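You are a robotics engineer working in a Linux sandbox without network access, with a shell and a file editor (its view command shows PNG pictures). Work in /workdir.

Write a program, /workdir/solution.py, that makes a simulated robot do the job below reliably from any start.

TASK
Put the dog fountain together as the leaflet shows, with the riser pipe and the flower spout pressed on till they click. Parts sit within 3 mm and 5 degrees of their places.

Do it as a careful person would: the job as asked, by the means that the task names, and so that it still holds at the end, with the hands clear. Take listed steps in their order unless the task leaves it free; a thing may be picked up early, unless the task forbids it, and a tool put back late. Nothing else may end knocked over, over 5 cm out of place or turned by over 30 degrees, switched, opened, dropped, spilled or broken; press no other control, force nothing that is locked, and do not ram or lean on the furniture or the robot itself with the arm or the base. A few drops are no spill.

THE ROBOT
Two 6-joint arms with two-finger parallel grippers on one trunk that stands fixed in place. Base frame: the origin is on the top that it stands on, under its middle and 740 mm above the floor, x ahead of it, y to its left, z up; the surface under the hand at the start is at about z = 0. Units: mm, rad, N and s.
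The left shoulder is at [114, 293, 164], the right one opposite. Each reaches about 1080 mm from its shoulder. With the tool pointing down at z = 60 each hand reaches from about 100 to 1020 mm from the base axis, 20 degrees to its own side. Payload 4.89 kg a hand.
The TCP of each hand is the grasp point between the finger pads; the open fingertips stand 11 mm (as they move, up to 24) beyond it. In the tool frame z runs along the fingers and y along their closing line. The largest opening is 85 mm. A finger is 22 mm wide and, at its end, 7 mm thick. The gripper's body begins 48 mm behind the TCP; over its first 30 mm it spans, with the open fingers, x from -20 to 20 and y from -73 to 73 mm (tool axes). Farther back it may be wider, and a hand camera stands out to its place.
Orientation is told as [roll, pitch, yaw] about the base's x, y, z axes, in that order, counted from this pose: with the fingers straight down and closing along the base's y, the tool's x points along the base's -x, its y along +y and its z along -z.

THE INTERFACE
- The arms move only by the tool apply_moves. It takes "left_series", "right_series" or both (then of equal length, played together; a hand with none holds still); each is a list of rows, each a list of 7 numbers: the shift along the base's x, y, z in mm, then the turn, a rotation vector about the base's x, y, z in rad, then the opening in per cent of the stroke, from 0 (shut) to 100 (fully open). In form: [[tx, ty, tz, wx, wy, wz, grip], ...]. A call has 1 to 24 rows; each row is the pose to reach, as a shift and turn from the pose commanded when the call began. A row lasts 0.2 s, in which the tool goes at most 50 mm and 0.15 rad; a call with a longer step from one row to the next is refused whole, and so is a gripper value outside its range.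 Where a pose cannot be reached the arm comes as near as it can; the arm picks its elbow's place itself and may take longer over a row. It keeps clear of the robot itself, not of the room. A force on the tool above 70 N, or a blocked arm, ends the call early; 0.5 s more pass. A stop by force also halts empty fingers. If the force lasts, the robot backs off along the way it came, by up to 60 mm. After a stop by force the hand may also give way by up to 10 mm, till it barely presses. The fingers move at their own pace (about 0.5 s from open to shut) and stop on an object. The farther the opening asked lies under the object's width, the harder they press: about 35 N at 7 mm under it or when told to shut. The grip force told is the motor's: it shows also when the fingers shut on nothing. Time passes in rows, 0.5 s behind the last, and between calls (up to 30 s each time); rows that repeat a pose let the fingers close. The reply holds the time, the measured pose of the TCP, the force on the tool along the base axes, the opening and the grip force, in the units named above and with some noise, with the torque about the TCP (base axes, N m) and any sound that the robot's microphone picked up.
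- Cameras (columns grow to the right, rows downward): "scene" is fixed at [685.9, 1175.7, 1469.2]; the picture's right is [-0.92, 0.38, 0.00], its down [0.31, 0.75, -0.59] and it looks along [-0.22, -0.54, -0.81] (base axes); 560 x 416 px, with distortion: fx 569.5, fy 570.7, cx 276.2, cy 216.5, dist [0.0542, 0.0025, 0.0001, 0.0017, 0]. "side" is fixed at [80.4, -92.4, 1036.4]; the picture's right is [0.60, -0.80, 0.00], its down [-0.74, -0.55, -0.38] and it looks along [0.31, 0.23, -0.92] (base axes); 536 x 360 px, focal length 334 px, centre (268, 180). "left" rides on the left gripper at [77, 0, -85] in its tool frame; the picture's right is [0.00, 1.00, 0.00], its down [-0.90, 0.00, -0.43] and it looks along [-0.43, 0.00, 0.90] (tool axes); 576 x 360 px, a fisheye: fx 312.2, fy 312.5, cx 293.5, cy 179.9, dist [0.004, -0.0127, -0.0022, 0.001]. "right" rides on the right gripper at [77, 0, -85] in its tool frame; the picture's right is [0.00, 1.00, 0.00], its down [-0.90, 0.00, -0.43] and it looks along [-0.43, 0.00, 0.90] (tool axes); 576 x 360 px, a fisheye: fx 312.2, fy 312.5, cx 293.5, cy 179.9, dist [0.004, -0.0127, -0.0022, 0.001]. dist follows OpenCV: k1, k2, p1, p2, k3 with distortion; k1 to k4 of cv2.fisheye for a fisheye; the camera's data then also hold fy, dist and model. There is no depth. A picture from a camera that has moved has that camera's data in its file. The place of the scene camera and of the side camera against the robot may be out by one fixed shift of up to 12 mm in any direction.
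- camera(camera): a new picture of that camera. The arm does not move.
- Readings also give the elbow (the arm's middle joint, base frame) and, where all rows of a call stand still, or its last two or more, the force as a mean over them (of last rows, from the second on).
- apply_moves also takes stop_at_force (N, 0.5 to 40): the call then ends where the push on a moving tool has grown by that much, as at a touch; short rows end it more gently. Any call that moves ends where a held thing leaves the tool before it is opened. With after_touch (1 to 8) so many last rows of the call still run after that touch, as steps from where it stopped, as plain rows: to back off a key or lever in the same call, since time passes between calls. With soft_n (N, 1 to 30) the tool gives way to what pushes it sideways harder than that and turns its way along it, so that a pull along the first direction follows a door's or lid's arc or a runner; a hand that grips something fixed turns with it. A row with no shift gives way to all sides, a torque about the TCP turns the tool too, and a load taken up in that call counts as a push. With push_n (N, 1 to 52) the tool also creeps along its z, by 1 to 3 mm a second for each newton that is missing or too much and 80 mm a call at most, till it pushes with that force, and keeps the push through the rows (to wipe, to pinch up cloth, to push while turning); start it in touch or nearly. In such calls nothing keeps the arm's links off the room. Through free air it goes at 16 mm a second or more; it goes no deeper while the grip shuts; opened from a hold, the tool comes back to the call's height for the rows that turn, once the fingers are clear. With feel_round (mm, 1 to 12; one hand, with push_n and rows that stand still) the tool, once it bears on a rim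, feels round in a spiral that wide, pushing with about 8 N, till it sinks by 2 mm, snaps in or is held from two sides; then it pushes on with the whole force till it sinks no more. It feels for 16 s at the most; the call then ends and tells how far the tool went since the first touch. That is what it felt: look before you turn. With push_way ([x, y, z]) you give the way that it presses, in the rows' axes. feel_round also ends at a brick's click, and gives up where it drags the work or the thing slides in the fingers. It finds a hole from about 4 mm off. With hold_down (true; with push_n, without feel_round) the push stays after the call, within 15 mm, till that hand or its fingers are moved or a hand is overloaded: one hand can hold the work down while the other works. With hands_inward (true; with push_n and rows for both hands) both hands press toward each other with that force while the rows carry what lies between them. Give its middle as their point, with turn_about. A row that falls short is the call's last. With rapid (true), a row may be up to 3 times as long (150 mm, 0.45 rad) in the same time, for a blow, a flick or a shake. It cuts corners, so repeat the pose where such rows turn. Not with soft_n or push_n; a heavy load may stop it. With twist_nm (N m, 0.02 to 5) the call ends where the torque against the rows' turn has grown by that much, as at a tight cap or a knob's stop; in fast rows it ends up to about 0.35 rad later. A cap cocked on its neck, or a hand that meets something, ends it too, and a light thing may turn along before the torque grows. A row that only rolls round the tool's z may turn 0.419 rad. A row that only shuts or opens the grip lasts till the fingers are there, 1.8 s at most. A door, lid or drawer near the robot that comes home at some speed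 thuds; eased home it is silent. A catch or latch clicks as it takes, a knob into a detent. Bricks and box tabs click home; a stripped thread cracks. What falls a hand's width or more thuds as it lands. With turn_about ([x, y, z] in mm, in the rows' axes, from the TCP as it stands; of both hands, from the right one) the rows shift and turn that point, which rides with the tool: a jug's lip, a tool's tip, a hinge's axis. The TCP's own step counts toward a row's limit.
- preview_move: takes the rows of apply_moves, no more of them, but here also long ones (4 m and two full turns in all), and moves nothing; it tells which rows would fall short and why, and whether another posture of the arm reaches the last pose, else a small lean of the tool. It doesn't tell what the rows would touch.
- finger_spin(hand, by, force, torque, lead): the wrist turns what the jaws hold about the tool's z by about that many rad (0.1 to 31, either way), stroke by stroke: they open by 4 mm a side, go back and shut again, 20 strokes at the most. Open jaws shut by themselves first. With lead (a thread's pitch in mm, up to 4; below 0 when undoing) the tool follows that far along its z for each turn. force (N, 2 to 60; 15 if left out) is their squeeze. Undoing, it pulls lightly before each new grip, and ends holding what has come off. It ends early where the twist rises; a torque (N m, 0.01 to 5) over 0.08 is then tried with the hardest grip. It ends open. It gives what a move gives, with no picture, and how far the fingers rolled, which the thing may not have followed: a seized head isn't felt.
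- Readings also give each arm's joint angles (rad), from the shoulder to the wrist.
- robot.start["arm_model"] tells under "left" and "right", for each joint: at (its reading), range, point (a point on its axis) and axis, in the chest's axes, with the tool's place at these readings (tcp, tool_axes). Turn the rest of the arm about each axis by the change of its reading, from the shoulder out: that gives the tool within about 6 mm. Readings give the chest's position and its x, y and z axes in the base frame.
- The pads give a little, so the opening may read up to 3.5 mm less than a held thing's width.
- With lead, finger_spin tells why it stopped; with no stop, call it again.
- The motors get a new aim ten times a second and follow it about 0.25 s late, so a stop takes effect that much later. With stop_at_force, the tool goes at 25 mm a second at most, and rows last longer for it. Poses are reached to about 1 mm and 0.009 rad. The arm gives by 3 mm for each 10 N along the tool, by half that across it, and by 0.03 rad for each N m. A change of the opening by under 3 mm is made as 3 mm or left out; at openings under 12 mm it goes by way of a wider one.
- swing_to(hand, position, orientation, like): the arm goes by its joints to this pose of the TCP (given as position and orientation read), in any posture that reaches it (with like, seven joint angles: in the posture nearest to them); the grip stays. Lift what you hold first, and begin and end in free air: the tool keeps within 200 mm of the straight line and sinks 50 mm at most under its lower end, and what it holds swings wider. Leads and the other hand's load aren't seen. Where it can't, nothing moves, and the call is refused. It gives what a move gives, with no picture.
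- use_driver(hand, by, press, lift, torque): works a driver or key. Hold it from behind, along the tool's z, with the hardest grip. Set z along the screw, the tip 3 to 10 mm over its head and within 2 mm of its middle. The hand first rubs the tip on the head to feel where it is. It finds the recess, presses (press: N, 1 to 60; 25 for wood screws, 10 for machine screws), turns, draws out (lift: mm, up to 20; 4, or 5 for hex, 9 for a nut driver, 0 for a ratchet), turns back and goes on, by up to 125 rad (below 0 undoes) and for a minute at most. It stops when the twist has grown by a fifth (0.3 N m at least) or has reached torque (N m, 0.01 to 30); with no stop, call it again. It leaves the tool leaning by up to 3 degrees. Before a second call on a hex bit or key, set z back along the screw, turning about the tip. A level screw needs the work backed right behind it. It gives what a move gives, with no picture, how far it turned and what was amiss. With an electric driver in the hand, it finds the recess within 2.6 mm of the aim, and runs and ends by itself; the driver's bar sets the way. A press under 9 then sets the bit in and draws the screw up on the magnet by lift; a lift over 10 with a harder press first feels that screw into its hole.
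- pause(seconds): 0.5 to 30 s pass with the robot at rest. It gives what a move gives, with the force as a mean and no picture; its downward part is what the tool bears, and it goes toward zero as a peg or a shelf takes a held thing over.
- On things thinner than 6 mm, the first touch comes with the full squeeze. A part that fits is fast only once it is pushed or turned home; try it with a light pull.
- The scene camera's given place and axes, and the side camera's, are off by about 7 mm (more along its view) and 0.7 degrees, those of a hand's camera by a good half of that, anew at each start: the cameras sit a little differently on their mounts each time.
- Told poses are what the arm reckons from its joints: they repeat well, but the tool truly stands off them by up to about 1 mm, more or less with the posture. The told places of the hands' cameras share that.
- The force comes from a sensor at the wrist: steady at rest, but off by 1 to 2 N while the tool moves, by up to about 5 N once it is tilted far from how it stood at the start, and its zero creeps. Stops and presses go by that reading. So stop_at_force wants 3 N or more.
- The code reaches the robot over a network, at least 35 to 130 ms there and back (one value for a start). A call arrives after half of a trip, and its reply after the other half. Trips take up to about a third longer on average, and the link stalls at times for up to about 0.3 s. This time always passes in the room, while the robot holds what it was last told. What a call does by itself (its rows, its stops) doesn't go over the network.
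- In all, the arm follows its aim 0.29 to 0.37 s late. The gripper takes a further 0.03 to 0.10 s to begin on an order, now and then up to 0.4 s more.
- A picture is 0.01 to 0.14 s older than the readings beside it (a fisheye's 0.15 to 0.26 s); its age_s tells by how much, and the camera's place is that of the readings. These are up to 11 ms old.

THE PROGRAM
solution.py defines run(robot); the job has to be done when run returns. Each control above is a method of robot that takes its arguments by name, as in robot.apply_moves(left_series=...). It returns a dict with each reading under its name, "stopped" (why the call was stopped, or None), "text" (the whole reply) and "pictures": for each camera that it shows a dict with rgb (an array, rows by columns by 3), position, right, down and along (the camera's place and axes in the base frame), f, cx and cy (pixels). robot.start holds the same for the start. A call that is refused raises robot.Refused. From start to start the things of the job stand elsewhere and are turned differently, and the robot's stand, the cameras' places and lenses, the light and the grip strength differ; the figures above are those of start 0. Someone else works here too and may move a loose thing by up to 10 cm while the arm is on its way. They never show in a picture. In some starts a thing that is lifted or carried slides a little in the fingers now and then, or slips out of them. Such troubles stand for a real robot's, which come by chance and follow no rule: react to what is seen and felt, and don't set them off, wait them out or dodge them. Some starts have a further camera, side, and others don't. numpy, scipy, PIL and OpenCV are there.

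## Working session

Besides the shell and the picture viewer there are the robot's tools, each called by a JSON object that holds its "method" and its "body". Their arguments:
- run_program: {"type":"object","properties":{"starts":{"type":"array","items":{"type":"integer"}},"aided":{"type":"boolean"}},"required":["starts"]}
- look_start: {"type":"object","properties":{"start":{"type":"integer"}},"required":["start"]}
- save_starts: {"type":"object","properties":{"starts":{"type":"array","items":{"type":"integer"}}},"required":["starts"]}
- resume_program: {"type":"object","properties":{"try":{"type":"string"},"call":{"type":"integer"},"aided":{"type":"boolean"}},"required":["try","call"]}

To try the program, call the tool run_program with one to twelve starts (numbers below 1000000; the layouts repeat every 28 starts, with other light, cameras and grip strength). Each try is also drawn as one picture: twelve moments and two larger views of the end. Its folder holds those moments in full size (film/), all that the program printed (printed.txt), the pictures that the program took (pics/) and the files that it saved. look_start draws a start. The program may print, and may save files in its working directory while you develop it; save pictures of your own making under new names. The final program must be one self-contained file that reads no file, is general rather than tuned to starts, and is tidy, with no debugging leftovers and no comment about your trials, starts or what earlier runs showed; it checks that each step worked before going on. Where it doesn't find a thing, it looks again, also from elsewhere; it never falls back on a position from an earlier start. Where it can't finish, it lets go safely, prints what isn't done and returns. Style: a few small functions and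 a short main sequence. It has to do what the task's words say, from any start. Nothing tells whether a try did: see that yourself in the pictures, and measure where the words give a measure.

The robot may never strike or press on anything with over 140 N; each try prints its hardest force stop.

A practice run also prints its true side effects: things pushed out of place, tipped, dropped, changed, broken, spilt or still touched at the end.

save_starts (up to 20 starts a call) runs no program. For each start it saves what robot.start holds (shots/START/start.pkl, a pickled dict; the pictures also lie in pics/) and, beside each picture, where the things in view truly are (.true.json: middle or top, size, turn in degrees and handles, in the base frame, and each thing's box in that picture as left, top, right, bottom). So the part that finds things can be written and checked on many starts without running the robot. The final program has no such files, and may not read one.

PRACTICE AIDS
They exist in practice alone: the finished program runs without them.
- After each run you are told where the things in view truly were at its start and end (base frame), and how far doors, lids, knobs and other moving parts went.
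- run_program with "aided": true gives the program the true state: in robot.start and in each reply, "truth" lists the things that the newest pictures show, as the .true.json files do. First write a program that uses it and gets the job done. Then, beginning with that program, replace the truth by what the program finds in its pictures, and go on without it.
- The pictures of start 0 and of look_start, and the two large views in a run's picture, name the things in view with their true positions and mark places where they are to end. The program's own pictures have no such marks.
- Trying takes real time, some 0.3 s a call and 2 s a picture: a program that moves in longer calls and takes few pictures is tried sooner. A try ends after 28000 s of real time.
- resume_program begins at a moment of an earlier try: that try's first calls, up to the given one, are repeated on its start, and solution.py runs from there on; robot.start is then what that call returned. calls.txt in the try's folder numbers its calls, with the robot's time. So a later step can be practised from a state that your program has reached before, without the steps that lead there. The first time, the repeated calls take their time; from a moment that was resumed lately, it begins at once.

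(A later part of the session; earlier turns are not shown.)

```bash
cd /workdir/dev; ls; cat build.sh; wc -l p*.py; cat p1_models.py
```

```text
ba.py
ba2.py
ba3.py
build.sh
ev.py
exp1.py
exp2.py
fshape.py
geo.py
lib0.py
lv.py
mkx.py
mont.py
p1_models.py
p2_vision.py
p3_arm.py
p4_main.py
p4_old.txt
p4_old2.txt
p9_dev.py
r2.py
rect.py
rz.py
slides.py
st.pkl
st2.pkl
t10.py
t11.py
t12.py
t13.py
t14.py
t15.py
t16.py
t17.py
t18.py
t19.py
t2.py
t20.py
t21.py
t22.py
t23.py
t24.py
t25.py
t3.py
t4.py
t5.py
t6.py
t7.py
t8.py
t9.py
th.py
tv.py
v23
v29
x1.py
x_harness.py
xa.txt
xb.txt
xc.txt
xd.txt
xe.txt
xf.txt
z.py
#!/bin/bash
cd /workdir/dev
cat p1_models.py p2_vision.py p3_arm.py p4_main.py "$@" > ../solution.py && python -m py_compile ../solution.py && echo built
  193 p1_models.py
  221 p2_vision.py
  132 p3_arm.py
  493 p4_main.py
   99 p9_dev.py
 1138 total
"""Puts the dog fountain together in the order of its leaflet.

The parts are found by fitting edge models to the pictures of the hand cameras,
whose mounts are calibrated on the basin first. Units: mm, rad, N.
"""
from collections import deque, namedtuple
from dataclasses import dataclass, replace
from itertools import product

import cv2
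import numpy as np
from scipy.spatial.transform import Rotation

UP = np.array([0.0, 0.0, 1.0])


class Pose(namedtuple("Pose", "rot pos")):
    """A rigid frame: a 3 x 3 rotation and a position."""

    def __call__(self, points):
        return np.asarray(points) @ self.rot.T + self.pos

    def __matmul__(self, other):
        return Pose(self.rot @ other.rot, self(other.pos))

    def inverse(self):
        return Pose(self.rot.T, -self.rot.T @ self.pos)

    def nudged(self, twist, axes=np.eye(3)):
        """Shifted by twist[:3] and turned about its origin by twist[3:], both in the given axes."""
        return Pose(turn_by(axes @ twist[3:]) @ self.rot, self.pos + axes @ twist[:3])

    @property
    def yaw(self):
        return np.arctan2(-self.rot[0, 1], self.rot[1, 1])

    @property
    def tilt(self):
        return np.arccos(np.clip(self.rot[2, 2], -1, 1))


def turn_by(vector):
    return Rotation.from_rotvec(vector).as_matrix()


def upright(x, y, z=0.0, yaw=0.0):
    return Pose(turn_by(yaw * UP), np.array([x, y, z], float))


def wrap(angle, period):
    return (angle + period / 2) % period - period / 2


def unit(vectors):
    return vectors / (np.linalg.norm(vectors, axis=-1, keepdims=True) + 1e-9)


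def apart(a, b):
    """The level distance between two points."""
    return np.hypot(a[0] - b[0], a[1] - b[1])


# ---------------------------------------------------------------- the parts

# A mix of red, green and blue that is higher just inside an edge than just outside it.
LIGHT, DARK = (1, 0, 0), (-1, 0, 0)
PALE, BLACK, GREY = (0, 1, 0), (0, -1, 0), (1, -1, 0)
SKY, NAVY, NOT_NAVY, YELLOW = (-1, 0, 1), (0, -1, 1), (0, 1, -1), (1, 0, -1)


def facing(points, outward, eye, arc):
    """Which points lie on the arc that is 'near' to the eye, 'far' from it, or on either."""
    toward = (unit(eye - points) * outward).sum(1)
    return {"near": toward > 0.03, "far": toward < 0.03, "all": toward < 2}[arc]


def ring(radius, z, colour, arc="all", rounding=0.0):
    """A level circle about the part's axis, or the outline of a round lip on that circle."""
    angles = np.linspace(0, 2 * np.pi, int(np.clip(2.5 * radius, 20, 100)), endpoint=False)
    outward = np.c_[np.cos(angles), np.sin(angles), 0 * angles]
    points, along = radius * outward + z * UP, np.cross(UP, outward)

    def seen_from(eye):
        keep = facing(points, outward, eye, arc)
        bulge = rounding * unit(np.cross(along, eye - points))
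        return (points + bulge)[keep], outward[keep], along[keep], colour
    return seen_from


def flanks(radius, low, high, colour, foot=0.0):
    """The two lines that bound an upright cylinder in a picture, where its foot does not lie behind them."""
    heights = np.arange(low, high, 3.0)

    def seen_from(eye):
        spread = np.arccos(min(1, radius / (np.hypot(*eye[:2]) + 1e-9)))
        angles = np.repeat(np.arctan2(eye[1], eye[0]) + np.array([-spread, spread]), len(heights))
        outward = np.c_[np.cos(angles), np.sin(angles), 0 * angles]
        points = radius * outward + np.tile(heights, 2)[:, None] * UP
        keep = (spread > 1.1) & (points[:, 2] * np.hypot(*eye[:2]) > foot * (eye[2] - points[:, 2]))
        return points[keep], outward[keep], np.tile(UP, (keep.sum(), 1)), colour
    return seen_from


def lines(segments, z, colour, arc="all", spacing=4.0):
    """Level straight edges, each with its inside on its left."""
    points, along = [], []
    for start, end in np.array(segments, float):
        count = max(1, round(np.linalg.norm(end - start) / spacing))
        for share in (np.arange(count) + 1) / (count + 1):
            points.append([*(start + share * (end - start)), z])
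            along.append([*unit(end - start), 0])
    points, along = np.array(points), np.array(along)
    outward = np.cross(along, UP)

    def seen_from(eye):
        keep = facing(points, outward, eye, arc)
        return points[keep], outward[keep], along[keep], colour
    return seen_from


def flattened(edge, share):
    """An edge of a part that is squeezed along its y to a share of its width."""
    scale = np.array([1, share, 1])

    def seen_from(eye):
        points, outward, along, colour = edge(eye / scale)
        return points * scale, unit(outward / scale), unit(along * scale), colour
    return seen_from


def oblong(half_x, half_y, x=0.0, y=0.0):
    corners = [(x + half_x, y - half_y), (x + half_x, y + half_y),
               (x - half_x, y + half_y), (x - half_x, y - half_y)]
    return list(zip(corners, corners[1:] + corners[:1]))


def petals():
    corners = np.array([(13, -5.7, 0), (18.8, -8.1, 0), (26.4, 0, 0), (18.8, 8.1, 0), (13, 5.7, 0)])
    turned = [upright(0, 0, yaw=k * np.pi / 3)(corners)[:, :2] for k in range(6)]
    return [pair for petal in turned for pair in zip(petal, petal[1:])]


@dataclass(frozen=True, eq=False)
class Part:
    """A part in its own frame, whose origin is the middle of its foot."""
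    name: str
    edges: list
    solids: list          # (radius, low z, high z) of cylinders that hide what lies behind them
    radius: float
    height: float
    period: float = 0.0   # the turn after which it looks the same; 0 if it is round
    width: float = 0.0    # between the fingers
    tips: float = 0.0     # height of the fingertips over its foot when it is held
    entry: float = 0.0    # height of its foot where it first meets the fountain
    seat: float = 0.0     # height of its foot in the finished fountain
    grip: float = 0.0     # the opening asked of the fingers
    snaps: bool = False


def slats(x):
    """The dark slots in the floor of a pocket whose middle lies at x."""
    return lines([side for k in range(8) for side in oblong(14.1, 1.45, x, 7.4 * (k - 3.5))], 3.4, DARK, spacing=14)


POCKET_OFFSET = 52.0  # from the middle of the filter plate

RIM = Part("basin", [ring(92.3, 73.8, SKY, rounding=6.1)], [], 98, 78)
BASIN = Part("basin", [*RIM.edges, ring(28, 14.8, PALE, "far"), ring(22, 12.4, BLACK)], [], 98, 78)
PUMP = Part("pump", [ring(20, 27.5, BLACK, "far"), ring(20, 27.5, GREY, "near"), ring(19.9, 0.5, BLACK, "near")],
            [(19.5, 0, 27)], 20, 42, width=40, tips=10, entry=15, seat=9)
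SLEEVE = Part("foam sleeve", [ring(28.2, 21.7, NAVY, "far"), ring(20.3, 21.6, NOT_NAVY, "near"),
                              ring(28, -0.3, NAVY, "near"), flanks(28.1, 3, 20, NAVY)],
              [(28, 0, 22)], 28, 22, width=56, tips=5, entry=51, seat=15)
SQUEEZED = Part("squeezed sleeve", [flattened(edge, 0.69) for edge in SLEEVE.edges], [], 28, 22, width=38, grip=36)
TIP = Part("riser's tip", [ring(3.2, 65.5, DARK), ring(5.6, 65.1, LIGHT, "far")], [], 6, 66, seat=39)
RISER = Part("riser pipe", [*TIP.edges, ring(13.2, 3.5, LIGHT, "far"), ring(12.9, 1.6, LIGHT, "near"),
                            flanks(8.2, 28, 55, LIGHT, foot=13)],
             [(8, 0, 56), (5.6, 56, 65)], 13, 66, width=16, tips=26, entry=51, seat=39, snaps=True)
PLATE = Part("filter plate", [ring(88.1, 7.5, LIGHT, rounding=1.8), ring(8.9, 21.2, DARK),
                              slats(-POCKET_OFFSET), slats(POCKET_OFFSET)],
             [(89, 0, 3), (16, 0, 21)], 89, 22, period=np.pi, width=32, tips=6, entry=105, seat=45)
POCKET = Part("pocket", [slats(-POCKET_OFFSET)], [], 89, 10, period=2 * np.pi)
WALLS = Part("pocket's walls", [lines(oblong(20.7, 33.7, -POCKET_OFFSET), 10, DARK, "far")], [], 89, 10)
FILTER = Part("carbon filter", [lines(oblong(17.2, 30.25), 16.9, DARK), lines(oblong(19.7, 32.7), 16.3, LIGHT, "far"),
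                                lines(oblong(19.8, 33), 0.8, LIGHT, "near")],
              [(19, 0, 16)], 39, 17, period=np.pi, width=66, tips=6, entry=55, seat=48)
DISH = Part("drinking dish", [ring(99.1, 8.9, LIGHT), ring(16.3, 21.6, LIGHT, "far"), ring(8.8, 21.7, DARK)],
            [(98, 0, 2), (16, 0, 22)], 99, 22, width=32, tips=6, entry=105, seat=70)
FLOWER = Part("flower spout", [lines(petals(), 24.4, YELLOW), ring(3.7, 33.3, DARK)],
              [(11, 0, 29)], 25, 33, period=np.pi / 3, width=43, tips=10, entry=105, seat=95, snaps=True)
STEPS = [PUMP, SLEEVE, RISER, PLATE, FILTER, FILTER, DISH, FLOWER]
SUNK = {PUMP: replace(PUMP, edges=PUMP.edges[:2]), FILTER: replace(FILTER, edges=FILTER.edges[:1])}  # only the top shows
AIMED_AT = {PUMP: BASIN, SLEEVE: SUNK[PUMP], RISER: SLEEVE, PLATE: TIP, DISH: TIP, FLOWER: TIP}
```

```bash
cd /workdir/dev; cat p2_vision.py
```

```text
# ---------------------------------------------------------------- seeing

Outline = namedtuple("Outline", "points outward along colour")
Matches = namedtuple("Matches", "points pixels normals found")
Sighting = namedtuple("Sighting", "pose quality")

ON_TABLE = np.array([20, 20, 0, 0, 0, 0.3])           # how far a fit may move a pose, along and about each axis
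IN_FINGERS = np.array([0, 0.7, 1, 0, 0, 0.012])
IN_BASIN = np.array([1, 1, 0, 0, 0, 0.03])
ALONG_POCKET = np.array([0, 2, 0, 0, 0, 0])
ON_SEAT = np.array([2, 2, 2, 0, 0, 0.05])
MOUNT_PLAY = np.array([6, 6, 6, 0.012, 0.012, 0.012])


def finger_reach(gap):
    """How far the fingertips stand beyond the TCP at this opening."""
    return np.sqrt(57.15 ** 2 - (gap / 2 - 5.2) ** 2) - 32.9


def finger_boxes(gap, margin):
    """The lowest and highest corners of boxes round the pads, fingers and links, in the tool's frame."""
    tip, pad = finger_reach(gap), gap / 2
    boxes = np.array([[(-11, pad, tip - 38), (11, pad + 9, tip)], [(-12, pad, tip - 38), (12, pad + 20, tip - 10)],
                      [(-20, pad + 2, -60), (20, pad + 36, tip - 30)]]) + [[-margin], [margin]]
    return np.concatenate([boxes, np.sort(boxes * (1, -1, 1), axis=1)])


def behind_boxes(points, eye, boxes):
    ends = (boxes[:, :, None] - eye) / (points - eye + 1e-9)
    first, last = ends.min(1).max(-1), ends.max(1).min(-1)
    return ((first < last) & (first < 1) & (last > 0)).any(0)


def hidden(points, eye, solids):
    """Which points lie behind one of the upright cylinders."""
    rays = eye - points
    result = np.zeros(len(points), bool)
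    for radius, low, high in solids:
        ends = (np.array([[low + 0.6], [high - 0.6]]) - points[:, 2]) / (rays[:, 2] + 1e-9)
        first, last = np.maximum(ends.min(0), 0), np.minimum(ends.max(0), 1)
        nearest = -(points * rays)[:, :2].sum(1) / ((rays[:, :2] ** 2).sum(1) + 1e-9)
        closest = points + np.clip(nearest, first, last)[:, None] * rays
        result |= (first < last) & (np.hypot(closest[:, 0], closest[:, 1]) < radius - 0.6)
    return result


def outline(part, eye):
    """The points of the part's edges that an eye sees, all in the part's frame."""
    pieces = [edge(eye) for edge in part.edges]
    columns = [np.concatenate([piece[k] for piece in pieces]) for k in range(3)]
    columns.append(np.concatenate([np.tile(piece[3], (len(piece[0]), 1)) for piece in pieces]))
    shown = ~hidden(columns[0], eye, part.solids)
    return Outline(*(column[shown] for column in columns))


def sample(image, pixels):
    flat = pixels.reshape(len(pixels), -1, 2).astype(np.float32)
    return cv2.remap(image, flat, None, cv2.INTER_LINEAR).reshape(pixels.shape[:-1] + image.shape[2:])


def camera_pose(picture):
    axes = Rotation.from_matrix(np.array([picture[key] for key in ("right", "down", "along")]).T)
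    return Pose(axes.as_matrix(), np.array(picture["position"], float))


class View:
    """A picture from a hand's fisheye camera, with the place of the tool that took it."""

    def __init__(self, picture, tool, gap, bracket, mount):
        self.lens, self.tool, self.gap, self.told, self.mount = picture, tool, gap, tool @ bracket, mount
        self.image = cv2.GaussianBlur(np.asarray(picture["rgb"], np.float32) / 255, (0, 0), 0.8)
        self.screens = []  # (pose, solids) of things that stand in the way

    @property
    def camera(self):
        return self.told.nudged(self.mount, self.told.rot)

    def project(self, points):
        local = self.camera.inverse()(points)
        off_axis = np.hypot(local[..., 0], local[..., 1]) + 1e-9
        angle = np.arctan2(off_axis, local[..., 2])
        scale = angle * np.polyval([*self.lens["dist"][::-1], 1], angle ** 2) / off_axis
        focal, centre = (self.lens["f"], self.lens["fy"]), (self.lens["cx"], self.lens["cy"])
        return local[..., :2] * scale[..., None] * focal + centre

    def frames(self, pixels):
        return np.all((pixels > 4) & (pixels < np.array(self.image.shape[1::-1]) - 5), axis=-1)

    def shows(self, points):
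        """Which points lie in the picture and behind neither the fingers nor a screen."""
        eye, into = self.camera.pos, self.tool.inverse()
        boxes = finger_boxes(self.gap, 0.5 if self.mount.any() else 9)
        result = self.frames(self.project(points)) & ~behind_boxes(into(points), into(eye), boxes)
        for pose, solids in self.screens:
            result &= ~hidden(pose.inverse()(points), pose.inverse()(eye), solids)
        return result

    def edges(self, part, pose):
        """The part's outline with its pixels and their outward normals."""
        seen = outline(part, pose.inverse()(self.camera.pos))
        pixels, ahead, outside = self.project(pose(seen.points + np.stack([0 * seen.along, seen.along, seen.outward]) / 2))
        normals = unit((ahead - pixels)[:, ::-1] * (1, -1))
        normals *= np.where((normals * (outside - pixels)).sum(1) < 0, -1, 1)[:, None]
        return seen, pixels, normals

    def contrast(self, inner, outer, colour):
        """How much more of an edge's colour there is at the inner pixels, for the light there."""
        a, b = sample(self.image, inner), sample(self.image, outer)
        return ((a - b) * colour[:, None]).sum(-1), (a + b).mean(-1) / 2 + 0.1


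def match(part, pose, view, window):
    """Looks for each point of the outline along its normal, up to window pixels away."""
    seen, pixels, normals = view.edges(part, pose)
    shown = view.shows(pose(seen.points))
    if not shown.any():
        return Matches(np.zeros((0, 3)), np.zeros((0, 2)), np.zeros((0, 2)), np.zeros(0, bool))
    pixels, normals = pixels[shown], normals[shown]
    steps = np.arange(-window - 0.5, window + 0.6, 0.5)
    probes = pixels[:, None] + steps[:, None] * normals[:, None]
    step, light = view.contrast(probes - normals[:, None], probes + normals[:, None], seen.colour[shown])
    before, at, after = step[:, :-2], step[:, 1:-1], step[:, 2:]
    strength = at / light[:, 1:-1] * ((at >= before) & (at > after))
    rows = np.arange(len(pixels))
    best = rows, np.argmax(np.tanh(strength / 0.2) * np.exp(-0.5 * (steps[1:-1] / window) ** 2), axis=1)
    bend = np.minimum(before[best] - 2 * at[best] + after[best], -1e-9)
    offset = steps[1:-1][best[1]] + np.clip(0.25 * (before[best] - after[best]) / bend, -0.5, 0.5)
    return Matches(seen.points[shown], pixels + offset[:, None] * normals, normals, strength[best] > 0.025)


def misses(matches, pose, view):
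    """How many pixels each matched point lies off its edge."""
    off = ((view.project(pose(matches.points)) - matches.pixels) * matches.normals).sum(1)
    return off[matches.found]


def solve(residuals, values, play, scale):
    """A few robust Gauss-Newton steps on values that are expected to lie within play of zero."""
    free = np.diag(play)[play > 0]
    for _ in range(3):
        now = residuals(values)
        slopes = np.array([(residuals(values + 1e-4 * step) - now) / 1e-4 for step in free])
        weighted = slopes / (1 + (now / scale) ** 2) / (2 * scale) ** 2
        pull = weighted @ now + (values[play > 0] / play[play > 0])
        values = values - np.linalg.solve(weighted @ slopes.T + np.eye(len(free)), pull) @ free
    return values


def quality(part, pose, view):
    """The share of the visible outline that lies on an edge in the picture."""
    slack = 0.8 + 0.25 * view.lens["f"] / np.linalg.norm(view.camera.pos - pose([0, 0, part.height / 2]))
    matches = match(part, pose, view, 2)
    return (np.abs(misses(matches, pose, view)) < slack).sum() / max(len(matches.found), 20)


def fit(part, guess, view, play=ON_TABLE, axes=np.eye(3), windows=(6, 4, 2.5, 2)):
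    """Moves the guessed pose till the part's outline lies on the edges in the picture."""
    play = play * [1, 1, 1, 1, 1, part.period > 0]
    twist = np.zeros(6)
    for window in windows:
        matches = match(part, guess.nudged(twist, axes), view, window)
        twist = solve(lambda t: misses(matches, guess.nudged(t, axes), view), twist, play, window / 3.5)
    pose = guess.nudged(twist, axes)
    return Sighting(pose, quality(part, pose, view))


def best_turn(part, pose, view, reach, play=ON_TABLE):
    """The best fit among many turns of a pose, since a row of slots also fits when it is one slot off."""
    turns = np.arange(-reach, reach, 0.04)
    fits = [fit(part, upright(*pose.pos, pose.yaw + turn), view, play, windows=(2.5, 2, 2)) for turn in turns]
    return max(fits, key=lambda seen: seen.quality - 0.02 * apart(seen.pose.pos, pose.pos)
               - 0.03 * abs(wrap(seen.pose.yaw - pose.yaw, 2 * np.pi)))


def rough_scores(part, pose, view, shifts):
    """How well the picture agrees with the part's outline at each of many shifts of a pose."""
    seen, pixels, normals = view.edges(part, pose)
    some = slice(None, None, max(1, len(pixels) // 45))
    probes = pixels[some, None] + view.project(pose.pos + shifts) - view.project(pose.pos)
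    across = 1.5 * normals[some, None]
    step, light = view.contrast(probes - across, probes + across, seen.colour[some])
    shown = view.frames(probes) & view.shows(pose(seen.points[some]))[:, None]
    return (np.tanh(step / light / 0.15) * shown).sum(0) / np.maximum(shown.sum(0), 0.7 * len(probes))


def search(part, view, centre, reach, z=0.0):
    """The likeliest places of the upright part within reach of a point, best first."""
    pitch = np.clip((view.camera.pos[2] - z) / 130, 1, 3)
    shifts = np.mgrid[-6:6, -6:6, 0:1].reshape(3, -1).T * pitch
    spans = [np.arange(-np.ceil(half / pitch / 12), half / pitch / 12 + 0.5) for half in np.broadcast_to(reach, 2)]
    tiles = np.stack(np.meshgrid(*spans, [0]), -1).reshape(-1, 3) * 12 * pitch + [centre[0], centre[1], z]
    ranked = []
    for tile in tiles[view.frames(view.project(tiles))]:
        for yaw in np.arange(0, part.period or 0.1, np.pi / 18):
            scores = rough_scores(part, upright(*tile, yaw), view, shifts)
            ranked.append((scores.max(), *(tile + shifts[scores.argmax()]), yaw))
    guesses = []
    for _, *place in sorted(ranked, reverse=True):
        if len(guesses) < 6 and all(apart(place, other) > 10 for other in guesses):
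            guesses.append(place)
    sightings = [fit(part, upright(*place), view, windows=(5, 4, 3, 2)) for place in guesses]
    if part.period:
        sightings = [best_turn(part, seen.pose, view, 0.6) if seen.quality > 0.55 else seen for seen in sightings]
    return sorted(sightings, key=lambda sighting: -sighting.quality)


def fit_mount(views, basin):
    """Finds how the camera truly sits on the hand from several views of the basin."""
    def residuals(values):
        for view in views:
            view.mount = values[:6]
        return np.concatenate([misses(m, basin.nudged(values[6:]), view) for m, view in zip(matches, views)])

    values = np.r_[views[0].mount, np.zeros(6)]
    for window in (24, 14, 8, 4, 2.5, 2):
        matches = [match(BASIN, basin.nudged(values[6:]), view, window) for view in views]
        values = solve(residuals, values, np.r_[MOUNT_PLAY, 20, 20, 0, 0, 0, 0], window / 5)
        residuals(values)
    return values[:6], basin.nudged(values[6:])
```

```bash
cd /workdir/dev; cat p3_arm.py
```

```text
# ---------------------------------------------------------------- moving

DOWN = np.diag([-1.0, 1.0, -1.0])
OPEN = 85.0
FREE_RADIUS = 275.0  # from an arm's base: outside it the upright hand is clear of the arm
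CRUISE = 165.0       # height of an empty hand on its way
TOUCH = 6.0          # the force that ends a careful move
LOOKOUTS = [(370, 460), (430, 170), (300, 60), (470, 315), (470, 0), (470, 540)]


def hand_rot(yaw, lean=0.0):
    """Fingers down; a lean about their closing line raises the camera, then a turn about the vertical."""
    return Rotation.from_euler("yz", [lean, yaw]).as_matrix() @ DOWN


def hand_pose(stance):
    return Pose(hand_rot(*stance[3:]), np.array(stance[:3], float))


def raised(stance, by):
    return np.add(stance, [0, 0, by, 0, 0])


class Arm:
    """One arm with its camera. A stance is (x, y, z, yaw, lean) of its TCP."""

    def __init__(self, robot, side):
        self.robot, self.side, self.reply = robot, side, robot.start
        self.base = np.array(robot.start["arm_model"][side]["point"][0][:2])
        self.aim = self.stance  # the stance last commanded
        self.opening = OPEN
        self.bracket = self.tool.inverse() @ camera_pose(robot.start["pictures"][side])
        self.mount = np.zeros(6)  # how far the camera sits off its told place on the tool
        self.heard_snap = False

    def reading(self, name):
        return np.array(self.reply[f"{self.side}_{name}"], float)

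    @property
    def tool(self):
        return Pose(Rotation.from_euler("xyz", self.reading("orientation")).as_matrix() @ DOWN, self.reading("position"))

    @property
    def stance(self):
        tool = self.tool
        return np.array([*tool.pos, tool.yaw, np.arctan2(tool.rot[2, 0], -tool.rot[2, 2])])

    @property
    def gap(self):
        return float(self.reading("finger_gap"))

    def series(self, stances):
        rows = []
        for stance in np.array(stances, float):
            turn = Rotation.from_matrix(hand_rot(*stance[3:]) @ hand_rot(*self.aim[3:]).T).as_rotvec()
            if abs(stance[3] - self.aim[3]) > np.pi:
                turn -= 2 * np.pi * unit(turn)
            rows.append([*(stance[:3] - self.aim[:3]), *turn, 100 * self.opening / OPEN])
        return {f"{self.side}_series": np.array(rows).tolist()}

    def play(self, stances, **options):
        """One call with a row for each stance. Tells whether it ran to its end."""
        self.reply = self.robot.apply_moves(**self.series(stances), **options)
        self.heard_snap |= "snap" in self.reply["text"]
        if not self.reply["stopped"] and "out of reach" not in self.reply["text"] and "push_n" not in options:
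            self.aim = np.array(stances[-1], float)
            self.aim[:3] += 0.25 * (self.tool.pos - self.aim[:3])
            return True
        on_line = np.linspace(self.aim, stances[-1], 1000)
        nearest = on_line[np.linalg.norm(on_line[:, :3] - self.tool.pos, axis=1).argmin()]
        self.aim = nearest if "stop_at_force" in options and np.abs(nearest - self.stance).max() < 2 else self.stance
        return False

    def set_fingers(self, opening):
        self.opening = float(np.clip(opening, 0, OPEN))
        self.play([self.aim] * 3)

    def follow(self, path, speed=42.0, **options):
        """Goes along a list of stances with a soft start and stop. Tells whether it went all the way."""
        path = np.array([self.aim, *path], float)
        steps = np.diff(path, axis=0)
        cost = np.maximum(np.linalg.norm(steps[:, :3], axis=1) / speed, np.linalg.norm(steps[:, 3:], axis=1) / 0.135)
        marks = np.r_[0, np.cumsum(cost + 1e-6)]
        if marks[-1] < 0.02:
            return True
        pace = np.ones(int(np.ceil(marks[-1])) + 1)
        pace[[0, -1]] = 0.5
        due = np.cumsum(pace) / pace.sum() * marks[-1]
        stances = np.array([np.interp(due, marks, column) for column in path.T]).T
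        batches = np.array_split(np.r_[stances, stances[-1:]], np.ceil((len(stances) + 1) / 24))
        return all(self.play(batch, **options) for batch in batches)

    def creep(self, goal, force=TOUCH):
        """Goes slowly straight to a stance. Tells whether it got there without a touch."""
        return self.follow([goal], speed=4.0, stop_at_force=force)

    def route(self, goal, height):
        """Up to a height, across at a safe distance from the arm's base, and down to the goal."""
        ends = np.array([self.aim, goal], float)
        if apart(*ends) < 25 and abs(ends[1, 3] - ends[0, 3]) < 0.3:
            return [ends[1]]
        ends[:, 2] = np.maximum(ends[:, 2], height)
        across = np.linspace(*ends, 9)
        offsets = across[:, :2] - self.base
        across[:, :2] = self.base + unit(offsets) * np.maximum(np.linalg.norm(offsets, axis=1), FREE_RADIUS)[:, None]
        return [*across, ends[1], np.array(goal, float)]

    def handy_yaw(self, place):
        """A yaw that leaves room for the wrist near the arm's own base, and for the camera near the other's."""
        offset = place[:2] - self.base
        if np.hypot(*offset) < FREE_RADIUS:
            return np.arctan2(offset[1], offset[0])
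        return np.copysign(0.5, place[1]) if place[1] * self.base[1] < 0 else 0.0

    def travel(self, goal, height=CRUISE):
        return self.follow(self.route(goal, height))

    def reaches(self, goal, height=CRUISE):
        """Whether the arm gets to a stance, with a little to spare toward its base."""
        spare = np.add(goal, [*8 * unit(self.base - goal[:2]), 0, 0, 0])
        path = [*self.route(goal, height), spare]
        return "fall short" not in self.robot.preview_move(**self.series(path))["text"]

    def look(self):
        picture = self.robot.camera(camera=self.side)["pictures"][self.side]
        return View(picture, self.tool, self.gap, self.bracket, self.mount)

    def lookouts(self):
        """Stances high over the table with the camera looking straight down; the first is out of the way."""
        return [(x, y * np.sign(self.base[1]), 320, 0, 0.45) for x, y in LOOKOUTS]
```

```bash
cd /workdir/dev; cat p4_main.py
```

```text
# ---------------------------------------------------------------- finding

SURE = 0.72                              # the quality of a sighting that can be trusted
BASIN_AREA = (300, 0), (170, 500)        # middle and half extent of the table top that both arms reach
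ARM_FOOT = 120.0                         # radius of the room that an arm's base takes
STRIP = (280, 230)                       # half extent of what one picture from a lookout shows well
CALIBRATION = [(0, 0, 175, 0, 0), (0, 30, 175, -1.3, 0), (50, -70, 190, 0, 0.4), (20, 0, 105, 0, 0),
               (0, 70, 175, 0, 0), (0, -30, 175, 1.3, 0)]


class Stuck(Exception):
    """A step that cannot be finished."""


class Bench:
    """The two arms and what is known of the table."""

    def __init__(self, robot):
        self.arms = [Arm(robot, side) for side in ("left", "right")]
        self.fountain = None  # where the basin stands
        self.loose = []       # (part, pose) of the parts last seen on the table
        self.done = []        # the parts that are in place
        self.tour = deque((arm, arm.lookouts()[index]) for index in range(len(LOOKOUTS)) for arm in self.arms)

    def use(self, arm):
        """Gets the other arm out of this one's way."""
        for other in self.arms:
            if other is not arm:
                other.travel(other.lookouts()[0])
        return arm

    def sightings(self, part, view, centre, reach):
        """Where a view shows the part standing on the table."""
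        taken = [(self.fountain.pos, BASIN.radius), *((arm.base, ARM_FOOT) for arm in self.arms),
                 *((pose.pos, known.radius) for known, pose in self.loose if known.radius > 50)]
        return [seen for seen in search(part, view, centre, reach)
                if seen.quality > SURE and all(apart(seen.pose.pos, middle) > radius for middle, radius in taken)]

    def noted(self, part):
        return [index for index, (known, _) in enumerate(self.loose) if known is part]

    def note(self, part, pose):
        """Puts the part first on the list of loose things, instead of whatever was noted at its place."""
        self.loose = [(part, pose), *(entry for entry in self.loose if apart(entry[1].pos, pose.pos) > 30)]

    def survey(self, part, views):
        """Notes the best sightings of a part in the strips of the table that lie right under the views."""
        found = [seen for view in views for seen in self.sightings(part, view, (350, view.tool.pos[1]), STRIP)]
        for pose, _ in sorted(found, key=lambda seen: -seen.quality):
            missing = STEPS.count(part) - self.done.count(part) - len(self.noted(part))
            if missing and all(apart(pose.pos, known.pos) > 30 for _, known in self.loose):
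                self.loose.append((part, pose))

    def last_seen(self, part):
        """Takes the part off the list of loose things, looking over the table for it if need be."""
        for _ in range(len(self.tour)):
            if not self.noted(part):
                arm, stance = self.tour[0]
                self.tour.rotate(-1)
                self.use(arm).travel(stance)
                self.survey(part, [arm.look()])
        if not self.noted(part):
            raise Stuck(f"the {part.name} was not found")
        return self.loose.pop(self.noted(part)[0])[1]


def spot_basin(view):
    """Roughly where a camera that is not yet calibrated sees the basin, or None."""
    found = [seen for z in (-14, -7, 0, 7, 14) for seen in search(BASIN, view, *BASIN_AREA, z) if seen.quality > 0.58]
    return upright(*max(found, key=lambda seen: seen.quality).pose.pos[:2]) if found else None


def calibrate(bench, arm):
    """Finds the basin and, from views all round it, how the arm's camera sits. Returns views of the table."""
    bench.use(arm).travel(arm.lookouts()[0])
    overviews = [arm.look()]
    for stance in 2 * arm.lookouts()[1:]:
        arm.travel(stance)
        overviews.append(arm.look())
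        guess, views = spot_basin(overviews[-1]), []
        if not guess:
            continue
        for offset in CALIBRATION:
            arm.travel(np.add(offset, [*guess.pos[:2], 0, 0, 0]), 0)
            views.append(arm.look())
        mount, basin = fit_mount([overviews[-1], *views], guess)
        if min(quality(BASIN, basin, view) for view in views) > SURE:
            arm.mount, bench.fountain = mount, basin
            for view in overviews:
                view.mount = mount
            return overviews
    raise Stuck("the basin was not found")


# ---------------------------------------------------------------- picking up

HOVER = 65.0   # over the grasp, where the camera looks right at the part
CARRY = 125.0  # height of a carried part's foot: over the basin and the riser in it
BACK = 450.0   # the hand goes farther out, toward the leaflet, only to a part that it has seen from near by


class Dropped(Exception):
    """The part has left the fingers."""


def grasp_stance(part, pose, yaw, lean):
    """Where the pads meet the part's middle, with their lowest corner at the part's height for the tips."""
    along = hand_rot(yaw, lean)[:, 2]
    contact = pose([0, 0, part.tips + 11 * np.sin(abs(lean)) + 6 * np.cos(lean)])
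    return np.array([*(contact - (finger_reach(part.width) - 6) * along), yaw, lean])


def hovering(stance):
    """Over a stance, with the open fingers above the basin's rim."""
    return raised(stance, max(HOVER, BASIN.height + 24 - stance[2]))


def open_for(part):
    return min(OPEN, part.width + (7 if part is PLATE else 14))


class Load:
    """A part that stands at a pose, and how an arm's fingers hold it once they have gripped it there."""

    def __init__(self, arm, part, pose, yaw, lean):
        self.arm, self.part = arm, part
        self.shape = SQUEEZED if part is SLEEVE else part
        self.origin = pose if part.period else upright(*pose.pos, yaw)
        self.grasp = grasp_stance(part, pose, yaw, lean)
        self.held = self.as_gripped = hand_pose(self.grasp).inverse() @ self.origin

    @property
    def pose(self):
        return self.arm.tool @ self.held

    @property
    def sidestep(self):
        """The shift from where the part stood to where it can go up and down without brushing the arm's base."""
        return np.array([max(0, ARM_FOOT + self.part.radius - apart(self.origin.pos, self.arm.base)), 0, 0])

    def stance_at(self, place, yaw):
        """The stance with this yaw that holds the part upright with its foot at a place."""
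        lean = np.arctan2(self.held.rot[0, 2], -self.held.rot[2, 2])
        return np.array([*(place - hand_rot(yaw, lean) @ self.held.pos), yaw, lean])

    def stance_for(self, target, handy):
        """The stance, with its yaw near a handy one, that brings the part to a target pose."""
        turn = target.yaw - (hand_pose(self.stance_at(target.pos, handy)) @ self.held).yaw
        return self.stance_at(target.pos, handy + wrap(turn, self.part.period or 1e-6))

    def is_held(self):
        return self.shape.width - 3.5 < self.arm.gap < self.part.width + 3.5

    def grip(self):
        """Shuts the fingers. Tells whether they hold the part."""
        self.arm.set_fingers(self.shape.grip)
        self.held = self.as_gripped = self.arm.tool.inverse() @ self.origin
        return self.is_held()

    def check_grip(self):
        if "left the tool" in str(self.arm.reply["stopped"]) or not self.is_held():
            raise Dropped

    def carry(self, path):
        arrived = self.arm.follow(path)
        self.check_grip()
        if not arrived:
            raise Stuck(f"the way of the {self.part.name} is blocked")

    def look(self):
        """Takes a picture and finds in it how far the part has slid in the fingers."""
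        view = self.arm.look()
        gripped, now, axes = view.tool @ self.as_gripped, self.pose, view.tool.rot @ DOWN
        fits = [fit(self.shape, gripped.nudged([0, aside, slide, 0, 0, 0], axes), view, IN_FINGERS, axes, (3, 2))
                for aside in (0, -1.3, 1.3) for slide in range(-16, 13, 2)]
        best = max(fits, key=lambda seen: seen.quality - 0.008 * abs(seen.pose.pos[2] - now.pos[2]))
        print("      in hand", best.pose.pos - gripped.pos, round(best.quality, 2))
        if best.quality > 0.5:
            self.held = view.tool.inverse() @ best.pose
        view.screens = [(self.pose, [(0.8 * self.part.radius, 0, self.part.height / 2), *self.part.solids])]
        return view

    def let_go(self):
        self.arm.set_fingers(max(self.arm.opening, self.part.width + 7))
        self.arm.follow([hovering(self.arm.aim)])
        self.arm.set_fingers(OPEN)


def clearance(bench, part, grasp):
    """The least level distance between the open fingers and a thing that reaches up to them, and its place."""
    shares = np.mgrid[0:1:3j, 0:1:3j, 0:1:3j].reshape(3, -1).T
    points = hand_pose(grasp)(np.concatenate([low + shares * (high - low) for low, high in finger_boxes(open_for(part), 0)]))
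    gaps = [(apart(point, pose.pos) - thing.radius, pose) for thing, pose in [*bench.loose, (BASIN, bench.fountain)]
            for point in points[points[:, 2] < thing.height + 3]]
    return min(gaps, key=lambda gap: gap[0], default=(np.inf, None))


def best_yaws(bench, arm, part, pose):
    """The three handiest yaws for a grasp that keep the fingers clear of the part's neighbours."""
    def cost(yaw):
        room, _ = clearance(bench, part, grasp_stance(part, pose, yaw, 0))
        return abs(yaw - arm.handy_yaw(pose.pos)) + max(0, 12 - room) / 4

    leeway = [-0.7, -0.35, 0, 0.35, 0.7] if part is PLATE else [0]  # the fingers pass between the pockets
    yaws = np.add.outer(pose.yaw + (part.period or 0.3) * np.arange(-6, 7), leeway).ravel()
    return sorted(yaws[np.abs(yaws) < 2], key=cost)[:3]


def plan_grasp(bench, part):
    """The grasp with the least lean with which the nearer arm, or else the other, reaches part and seat."""
    pose = bench.last_seen(part)
    for arm in sorted(bench.arms, key=lambda arm: apart(arm.base, pose.pos)):
        bench.use(arm)
        for lean, yaw in product((0, 0.12, 0.24, 0.36, 0.48, 0.58), best_yaws(bench, arm, part, pose)):
            plan = Load(arm, part, pose, yaw, lean)
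            if arm.reaches(plan.grasp) and arm.reaches(plan.stance_for(*planned_seat(bench, plan))):
                return plan
    return None


def drag(load, way):
    """Slides a flat part over the table with the fingertips on its top. Returns its new pose."""
    arm, yaw = load.arm, wrap(np.arctan2(way[1], way[0]), np.pi)
    top = np.r_[load.origin([0, 0, load.part.height + finger_reach(14)]), yaw, 0]
    arm.opening = 14
    arm.follow([raised(top, HOVER), raised(top, 12)])
    arm.creep(raised(top, -3), 4)
    arm.follow([arm.aim + np.r_[way, 0, 0]], speed=5, push_n=6)
    arm.follow([raised(arm.aim, HOVER)])
    return Pose(load.origin.rot, load.origin.pos + way)


def close_in(load):
    """Goes down round the part, makes sure that it is still there and grips it. Tells whether it is held."""
    arm = load.arm
    arm.opening = open_for(load.part)
    arm.follow([raised(load.grasp, 45)])
    if arm.creep(load.grasp):
        there = fit(load.part, load.origin, arm.look())
        if there.quality > 0.4 and apart(there.pose.pos, load.origin.pos) < 2.5 and load.grip():
            return True
    load.let_go()
    return False


def look_afresh(bench, plan, stance):
    """The plan set right by a new picture. If the part has moved, that is noted and there is no plan."""
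    part, guess = plan.part, plan.origin
    plan.arm.travel(stance)
    view = plan.arm.look()
    for pose, _ in (bench.sightings(part, view, guess.pos, 15) or bench.sightings(part, view, guess.pos, 120))[:1]:
        turn = wrap(pose.yaw - guess.yaw, part.period or 1e-6)
        if apart(pose.pos, guess.pos) < 12 and abs(turn) < 0.25:
            return Load(plan.arm, part, pose, plan.grasp[3] + turn, plan.grasp[4])
        bench.note(part, pose)
    return None


def pick_up(bench, plan):
    """Goes to the part and grips it. Returns the load, or None if it has to be tried again."""
    if plan.grasp[0] > BACK:
        plan = look_afresh(bench, plan, (BACK - 20, plan.grasp[1], CRUISE, 0, 0))
    load = plan and look_afresh(bench, plan, hovering(plan.grasp))
    if not load:
        return None
    room, neighbour = clearance(bench, load.part, load.grasp)
    if load.part is FILTER and room < 0:
        bench.note(FILTER, drag(load, (10 - room) * unit(load.origin.pos - neighbour.pos)))
    elif close_in(load):
        return load
    else:
        bench.note(load.part, load.origin)
    return None


def put_back(bench, load):
    """Sets the part down where it came from."""
    place = Pose(load.origin.rot, load.origin.pos + load.sidestep)
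    down = load.stance_for(place, load.grasp[3])
    load.arm.travel(raised(down, 30), down[2] + CARRY)
    load.arm.creep(raised(down, -3))
    load.let_go()
    bench.note(load.part, place)


# ---------------------------------------------------------------- putting in

def sight_fountain(bench, view):
    """Finds the middle of the fountain afresh. Returns how far it has moved, or None if it is not seen."""
    mark = DISH if DISH in bench.done else RIM
    for reach in (10, 120):
        for seen in search(mark, view, bench.fountain.pos, reach, mark.seat)[:1]:
            if seen.quality > 0.6:
                before, bench.fountain = bench.fountain, upright(*seen.pose.pos[:2])
                return apart(before.pos, bench.fountain.pos)
    return None


def planned_seat(bench, load):
    """Where the part is to go, and a handy yaw for the hand there: the pockets lie to the left and right."""
    if load.part is not FILTER:
        return bench.fountain @ upright(0, 0, load.part.seat, np.pi / 2), load.arm.handy_yaw(bench.fountain.pos)
    yaw = np.pi / 2 if bench.done[-1] is PLATE else -np.pi / 2
    return bench.fountain @ upright(0, 0, FILTER.seat, yaw) @ upright(-POCKET_OFFSET, 0), yaw


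def sight_seat(bench, plan, view):
    """The part's seat as the view shows it, or None."""
    part, (seat, _) = plan.part, planned_seat(bench, plan)
    if part is FILTER:
        plate = best_turn(POCKET, upright(*bench.fountain.pos[:2], PLATE.seat, seat.yaw), view, np.pi, IN_BASIN)
        plate = fit(POCKET, plate.pose, view, windows=(2.5, 2, 2))
        walls = fit(WALLS, plate.pose, view, ALONG_POCKET, plate.pose.rot, (2.5, 2))
        return walls.pose @ upright(-POCKET_OFFSET, 0, FILTER.seat - PLATE.seat) if plate.quality > SURE else None
    mark = AIMED_AT[part]
    for seen in search(mark, view, seat.pos, 5, mark.seat):
        if seen.quality > 0.5 and apart(seen.pose.pos, seat.pos) < 5:
            return upright(*seen.pose.pos[:2], part.seat, seat.yaw)
    return None


def find_seat(bench, plan):
    """Looks at the seat with the hand still empty, and from where it looks at the part, so that errors cancel."""
    arm = plan.arm
    arm.opening = OPEN
    for ahead, higher in ((0, 0), (0, 0), (30, 20), (0, 0), (40, 90), (0, 0), (-15, 20)):
        arm.travel(plan.stance_for(*planned_seat(bench, plan)) + [ahead, 0, HOVER + higher, 0, 0])
        view = arm.look()
        moved = sight_fountain(bench, view)
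        seat = sight_seat(bench, plan, view) if moved is not None and moved < 15 else None
        if seat:
            return seat
    raise Stuck(f"the place for the {plan.part.name} was not found")


def bring_over(bench, load, seat):
    """Carries the part to just over its seat, unless the fountain has moved. Tells whether it is there."""
    arm, part = load.arm, load.part
    _, handy = planned_seat(bench, load)
    aside, inward = 135 if part.radius > 50 else 0, -np.copysign(1, bench.fountain.pos[1])
    clear = arm.aim + np.r_[load.sidestep, 0, 0]
    load.carry([raised(arm.aim, 18), raised(clear, 22), raised(clear, 88)])
    for further, higher in ((0, 0), (30, 30), (60, 80)):
        over = load.stance_at(bench.fountain([0, inward * (aside + further), CARRY + higher]), handy)
        load.carry(arm.route(over, over[2]))
        moved = sight_fountain(bench, load.look())
        if moved is not None:
            break
    if moved is None or moved > 6:
        return False
    ready = raised(load.stance_for(seat, handy), part.entry - part.seat + 12)
    load.carry([np.r_[ready[:2], arm.aim[2], ready[3:]], ready])
    load.look()
    load.carry([raised(load.stance_for(seat, handy), part.entry - part.seat + 6)])
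    return True


def is_down(load):
    """Whether the part has reached its seat. Where the hand is too high for that, the part may have slid in it."""
    load.check_grip()
    print("   stopped over the seat by", round(load.pose.pos[2] - load.part.seat, 2), load.pose.pos)
    if load.pose.pos[2] - load.part.seat > 3.5 and not load.arm.heard_snap:
        load.look()
    return load.pose.pos[2] - load.part.seat <= 3.5 or load.arm.heard_snap


def lower_in(load, seat):
    """Lowers the part onto its seat and presses it till it clicks, if it is to. Tells whether it is home."""
    arm = load.arm
    arm.heard_snap = False
    for reach in (3, 5):
        arm.creep(raised(load.stance_for(seat, arm.aim[3]), -3.5))
        if is_down(load):
            break
        arm.play([arm.aim] * 2, push_n=9, feel_round=reach, push_way=[0, 0, -1])
        if is_down(load):
            break
        load.carry([raised(load.stance_for(seat, arm.aim[3]), load.pose.pos[2] - load.part.seat + 5)])
    else:
        return False
    for force in (15, 25, 35):
        if load.part.snaps and not arm.heard_snap:
            arm.creep(raised(arm.aim, -12), force)
    return arm.heard_snap or not load.part.snaps


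def swirl(arm, seated, stages):
    """Circles over the stance for a seated sleeve. Each stage is an opening, a radius and the height to end at."""
    angles = np.linspace(0, 6 * np.pi, 19)
    circles = np.c_[np.cos(angles), np.sin(angles), np.zeros((19, 3))]
    for opening, radius, height in stages:
        arm.set_fingers(opening)
        path = np.linspace(arm.aim, raised(seated, height), 19)
        arm.follow([*(path + radius * circles)[1:], path[-1]], speed=2)


def slip_on(load, seat):
    """Sets the squeezed sleeve on top of the pump, and lets it spring round between fingers that guide it down."""
    seated = load.stance_for(seat, load.arm.aim[3])
    load.arm.creep(raised(seated, SLEEVE.height), 4)
    load.check_grip()
    seated[2] = SLEEVE.seat + load.grasp[2]
    swirl(load.arm, seated, [(48, 0, 15), (53, 3, 10), (57.5, 1.5, 6)])
    return True


def nudge(load, seat, yaw):
    """Rights a sleeve that hangs cocked on the pump, by lifting its low side."""
    arm, seated = load.arm, grasp_stance(SLEEVE, seat, yaw, 0)
    arm.opening = OPEN
    arm.follow([raised(seated, 60), raised(seated, 30)])
    if arm.creep(seated):
        swirl(arm, seated, [(64, 0, 4), (60.5, 0, 8), (57, 2, 1)])
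    load.let_go()


def is_seated(arm, part, seat):
    """Whether the part is seen lying level on its seat, from where the hand is or from a little way off."""
    shape = SUNK.get(part, part)
    for shift in ([0, 0, 0, 0, 0], [25, 0, 25, 0, 0]):
        arm.follow([arm.aim + shift])
        view = arm.look()
        for guess in (seat, *(seen.pose for seen in search(shape, view, seat.pos, 5, part.seat)[:1])):
            seen = fit(shape, guess, view, ON_SEAT)
            print("   check", seen.pose.pos - seat.pos, round(seen.quality, 2))
            if seen.quality > 0.6 and apart(seen.pose.pos, seat.pos) < 5 and abs(seen.pose.pos[2] - part.seat) < 3:
                return True
    return False


def take_out(load, seat):
    """Grips a part again that does not lie right on its seat."""
    arm = load.arm
    down = load.stance_for(seat, arm.aim[3])
    arm.opening = open_for(load.part) + 8 * (load.part is SLEEVE)
    arm.follow([raised(down, HOVER), raised(down, 45)])
    arm.creep(down)
    arm.set_fingers(load.shape.grip)
    load.check_grip()


def put_in(bench, load, seat):
    """Sets the part in and lets go. Tells whether it sits there; if it does not, it is in the hand."""
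    if not (bring_over(bench, load, seat) and (slip_on if load.part is SLEEVE else lower_in)(load, seat)):
        return False
    load.let_go()
    nudges = [load.arm.aim[3] + np.pi / 4 * turn for turn in (2, 0, 2, 0, 1, -1) if load.part is SLEEVE]
    while not is_seated(load.arm, load.part, seat):
        if load.part.snaps:
            raise Stuck(f"the {load.part.name} has clicked but is not seen in its place")
        if not nudges:
            take_out(load, seat)
            return False
        nudge(load, seat, nudges.pop(0))
    return True


def install(bench, part):
    for _ in range(10):
        plan = plan_grasp(bench, part)
        seat = plan and find_seat(bench, plan)
        load = plan and pick_up(bench, plan)
        if not load:
            continue
        try:
            if put_in(bench, load, seat):
                bench.done.append(part)
                return
        except Dropped:
            bench.note(part, upright(*load.pose.pos[:2], 0, load.pose.yaw))
            load.let_go()
            load.arm.look()
        finally:
            if load.is_held():
                put_back(bench, load)
    raise Stuck(f"the {part.name} could not be put in")


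def run(robot):
    bench = Bench(robot)
    try:
        for arm in bench.arms:
            arm.travel(arm.lookouts()[0], 340)
        views = [view for arm in reversed(bench.arms) for view in calibrate(bench, arm)]
        for part in sorted(set(STEPS), key=lambda part: -part.radius):
            bench.survey(part, views)
        for part in STEPS:
            install(bench, part)
    except Stuck as trouble:
        print(f"Stopped, since {trouble}. Not done:", ", ".join(part.name for part in STEPS[len(bench.done):]))
    bench.use(None)
```

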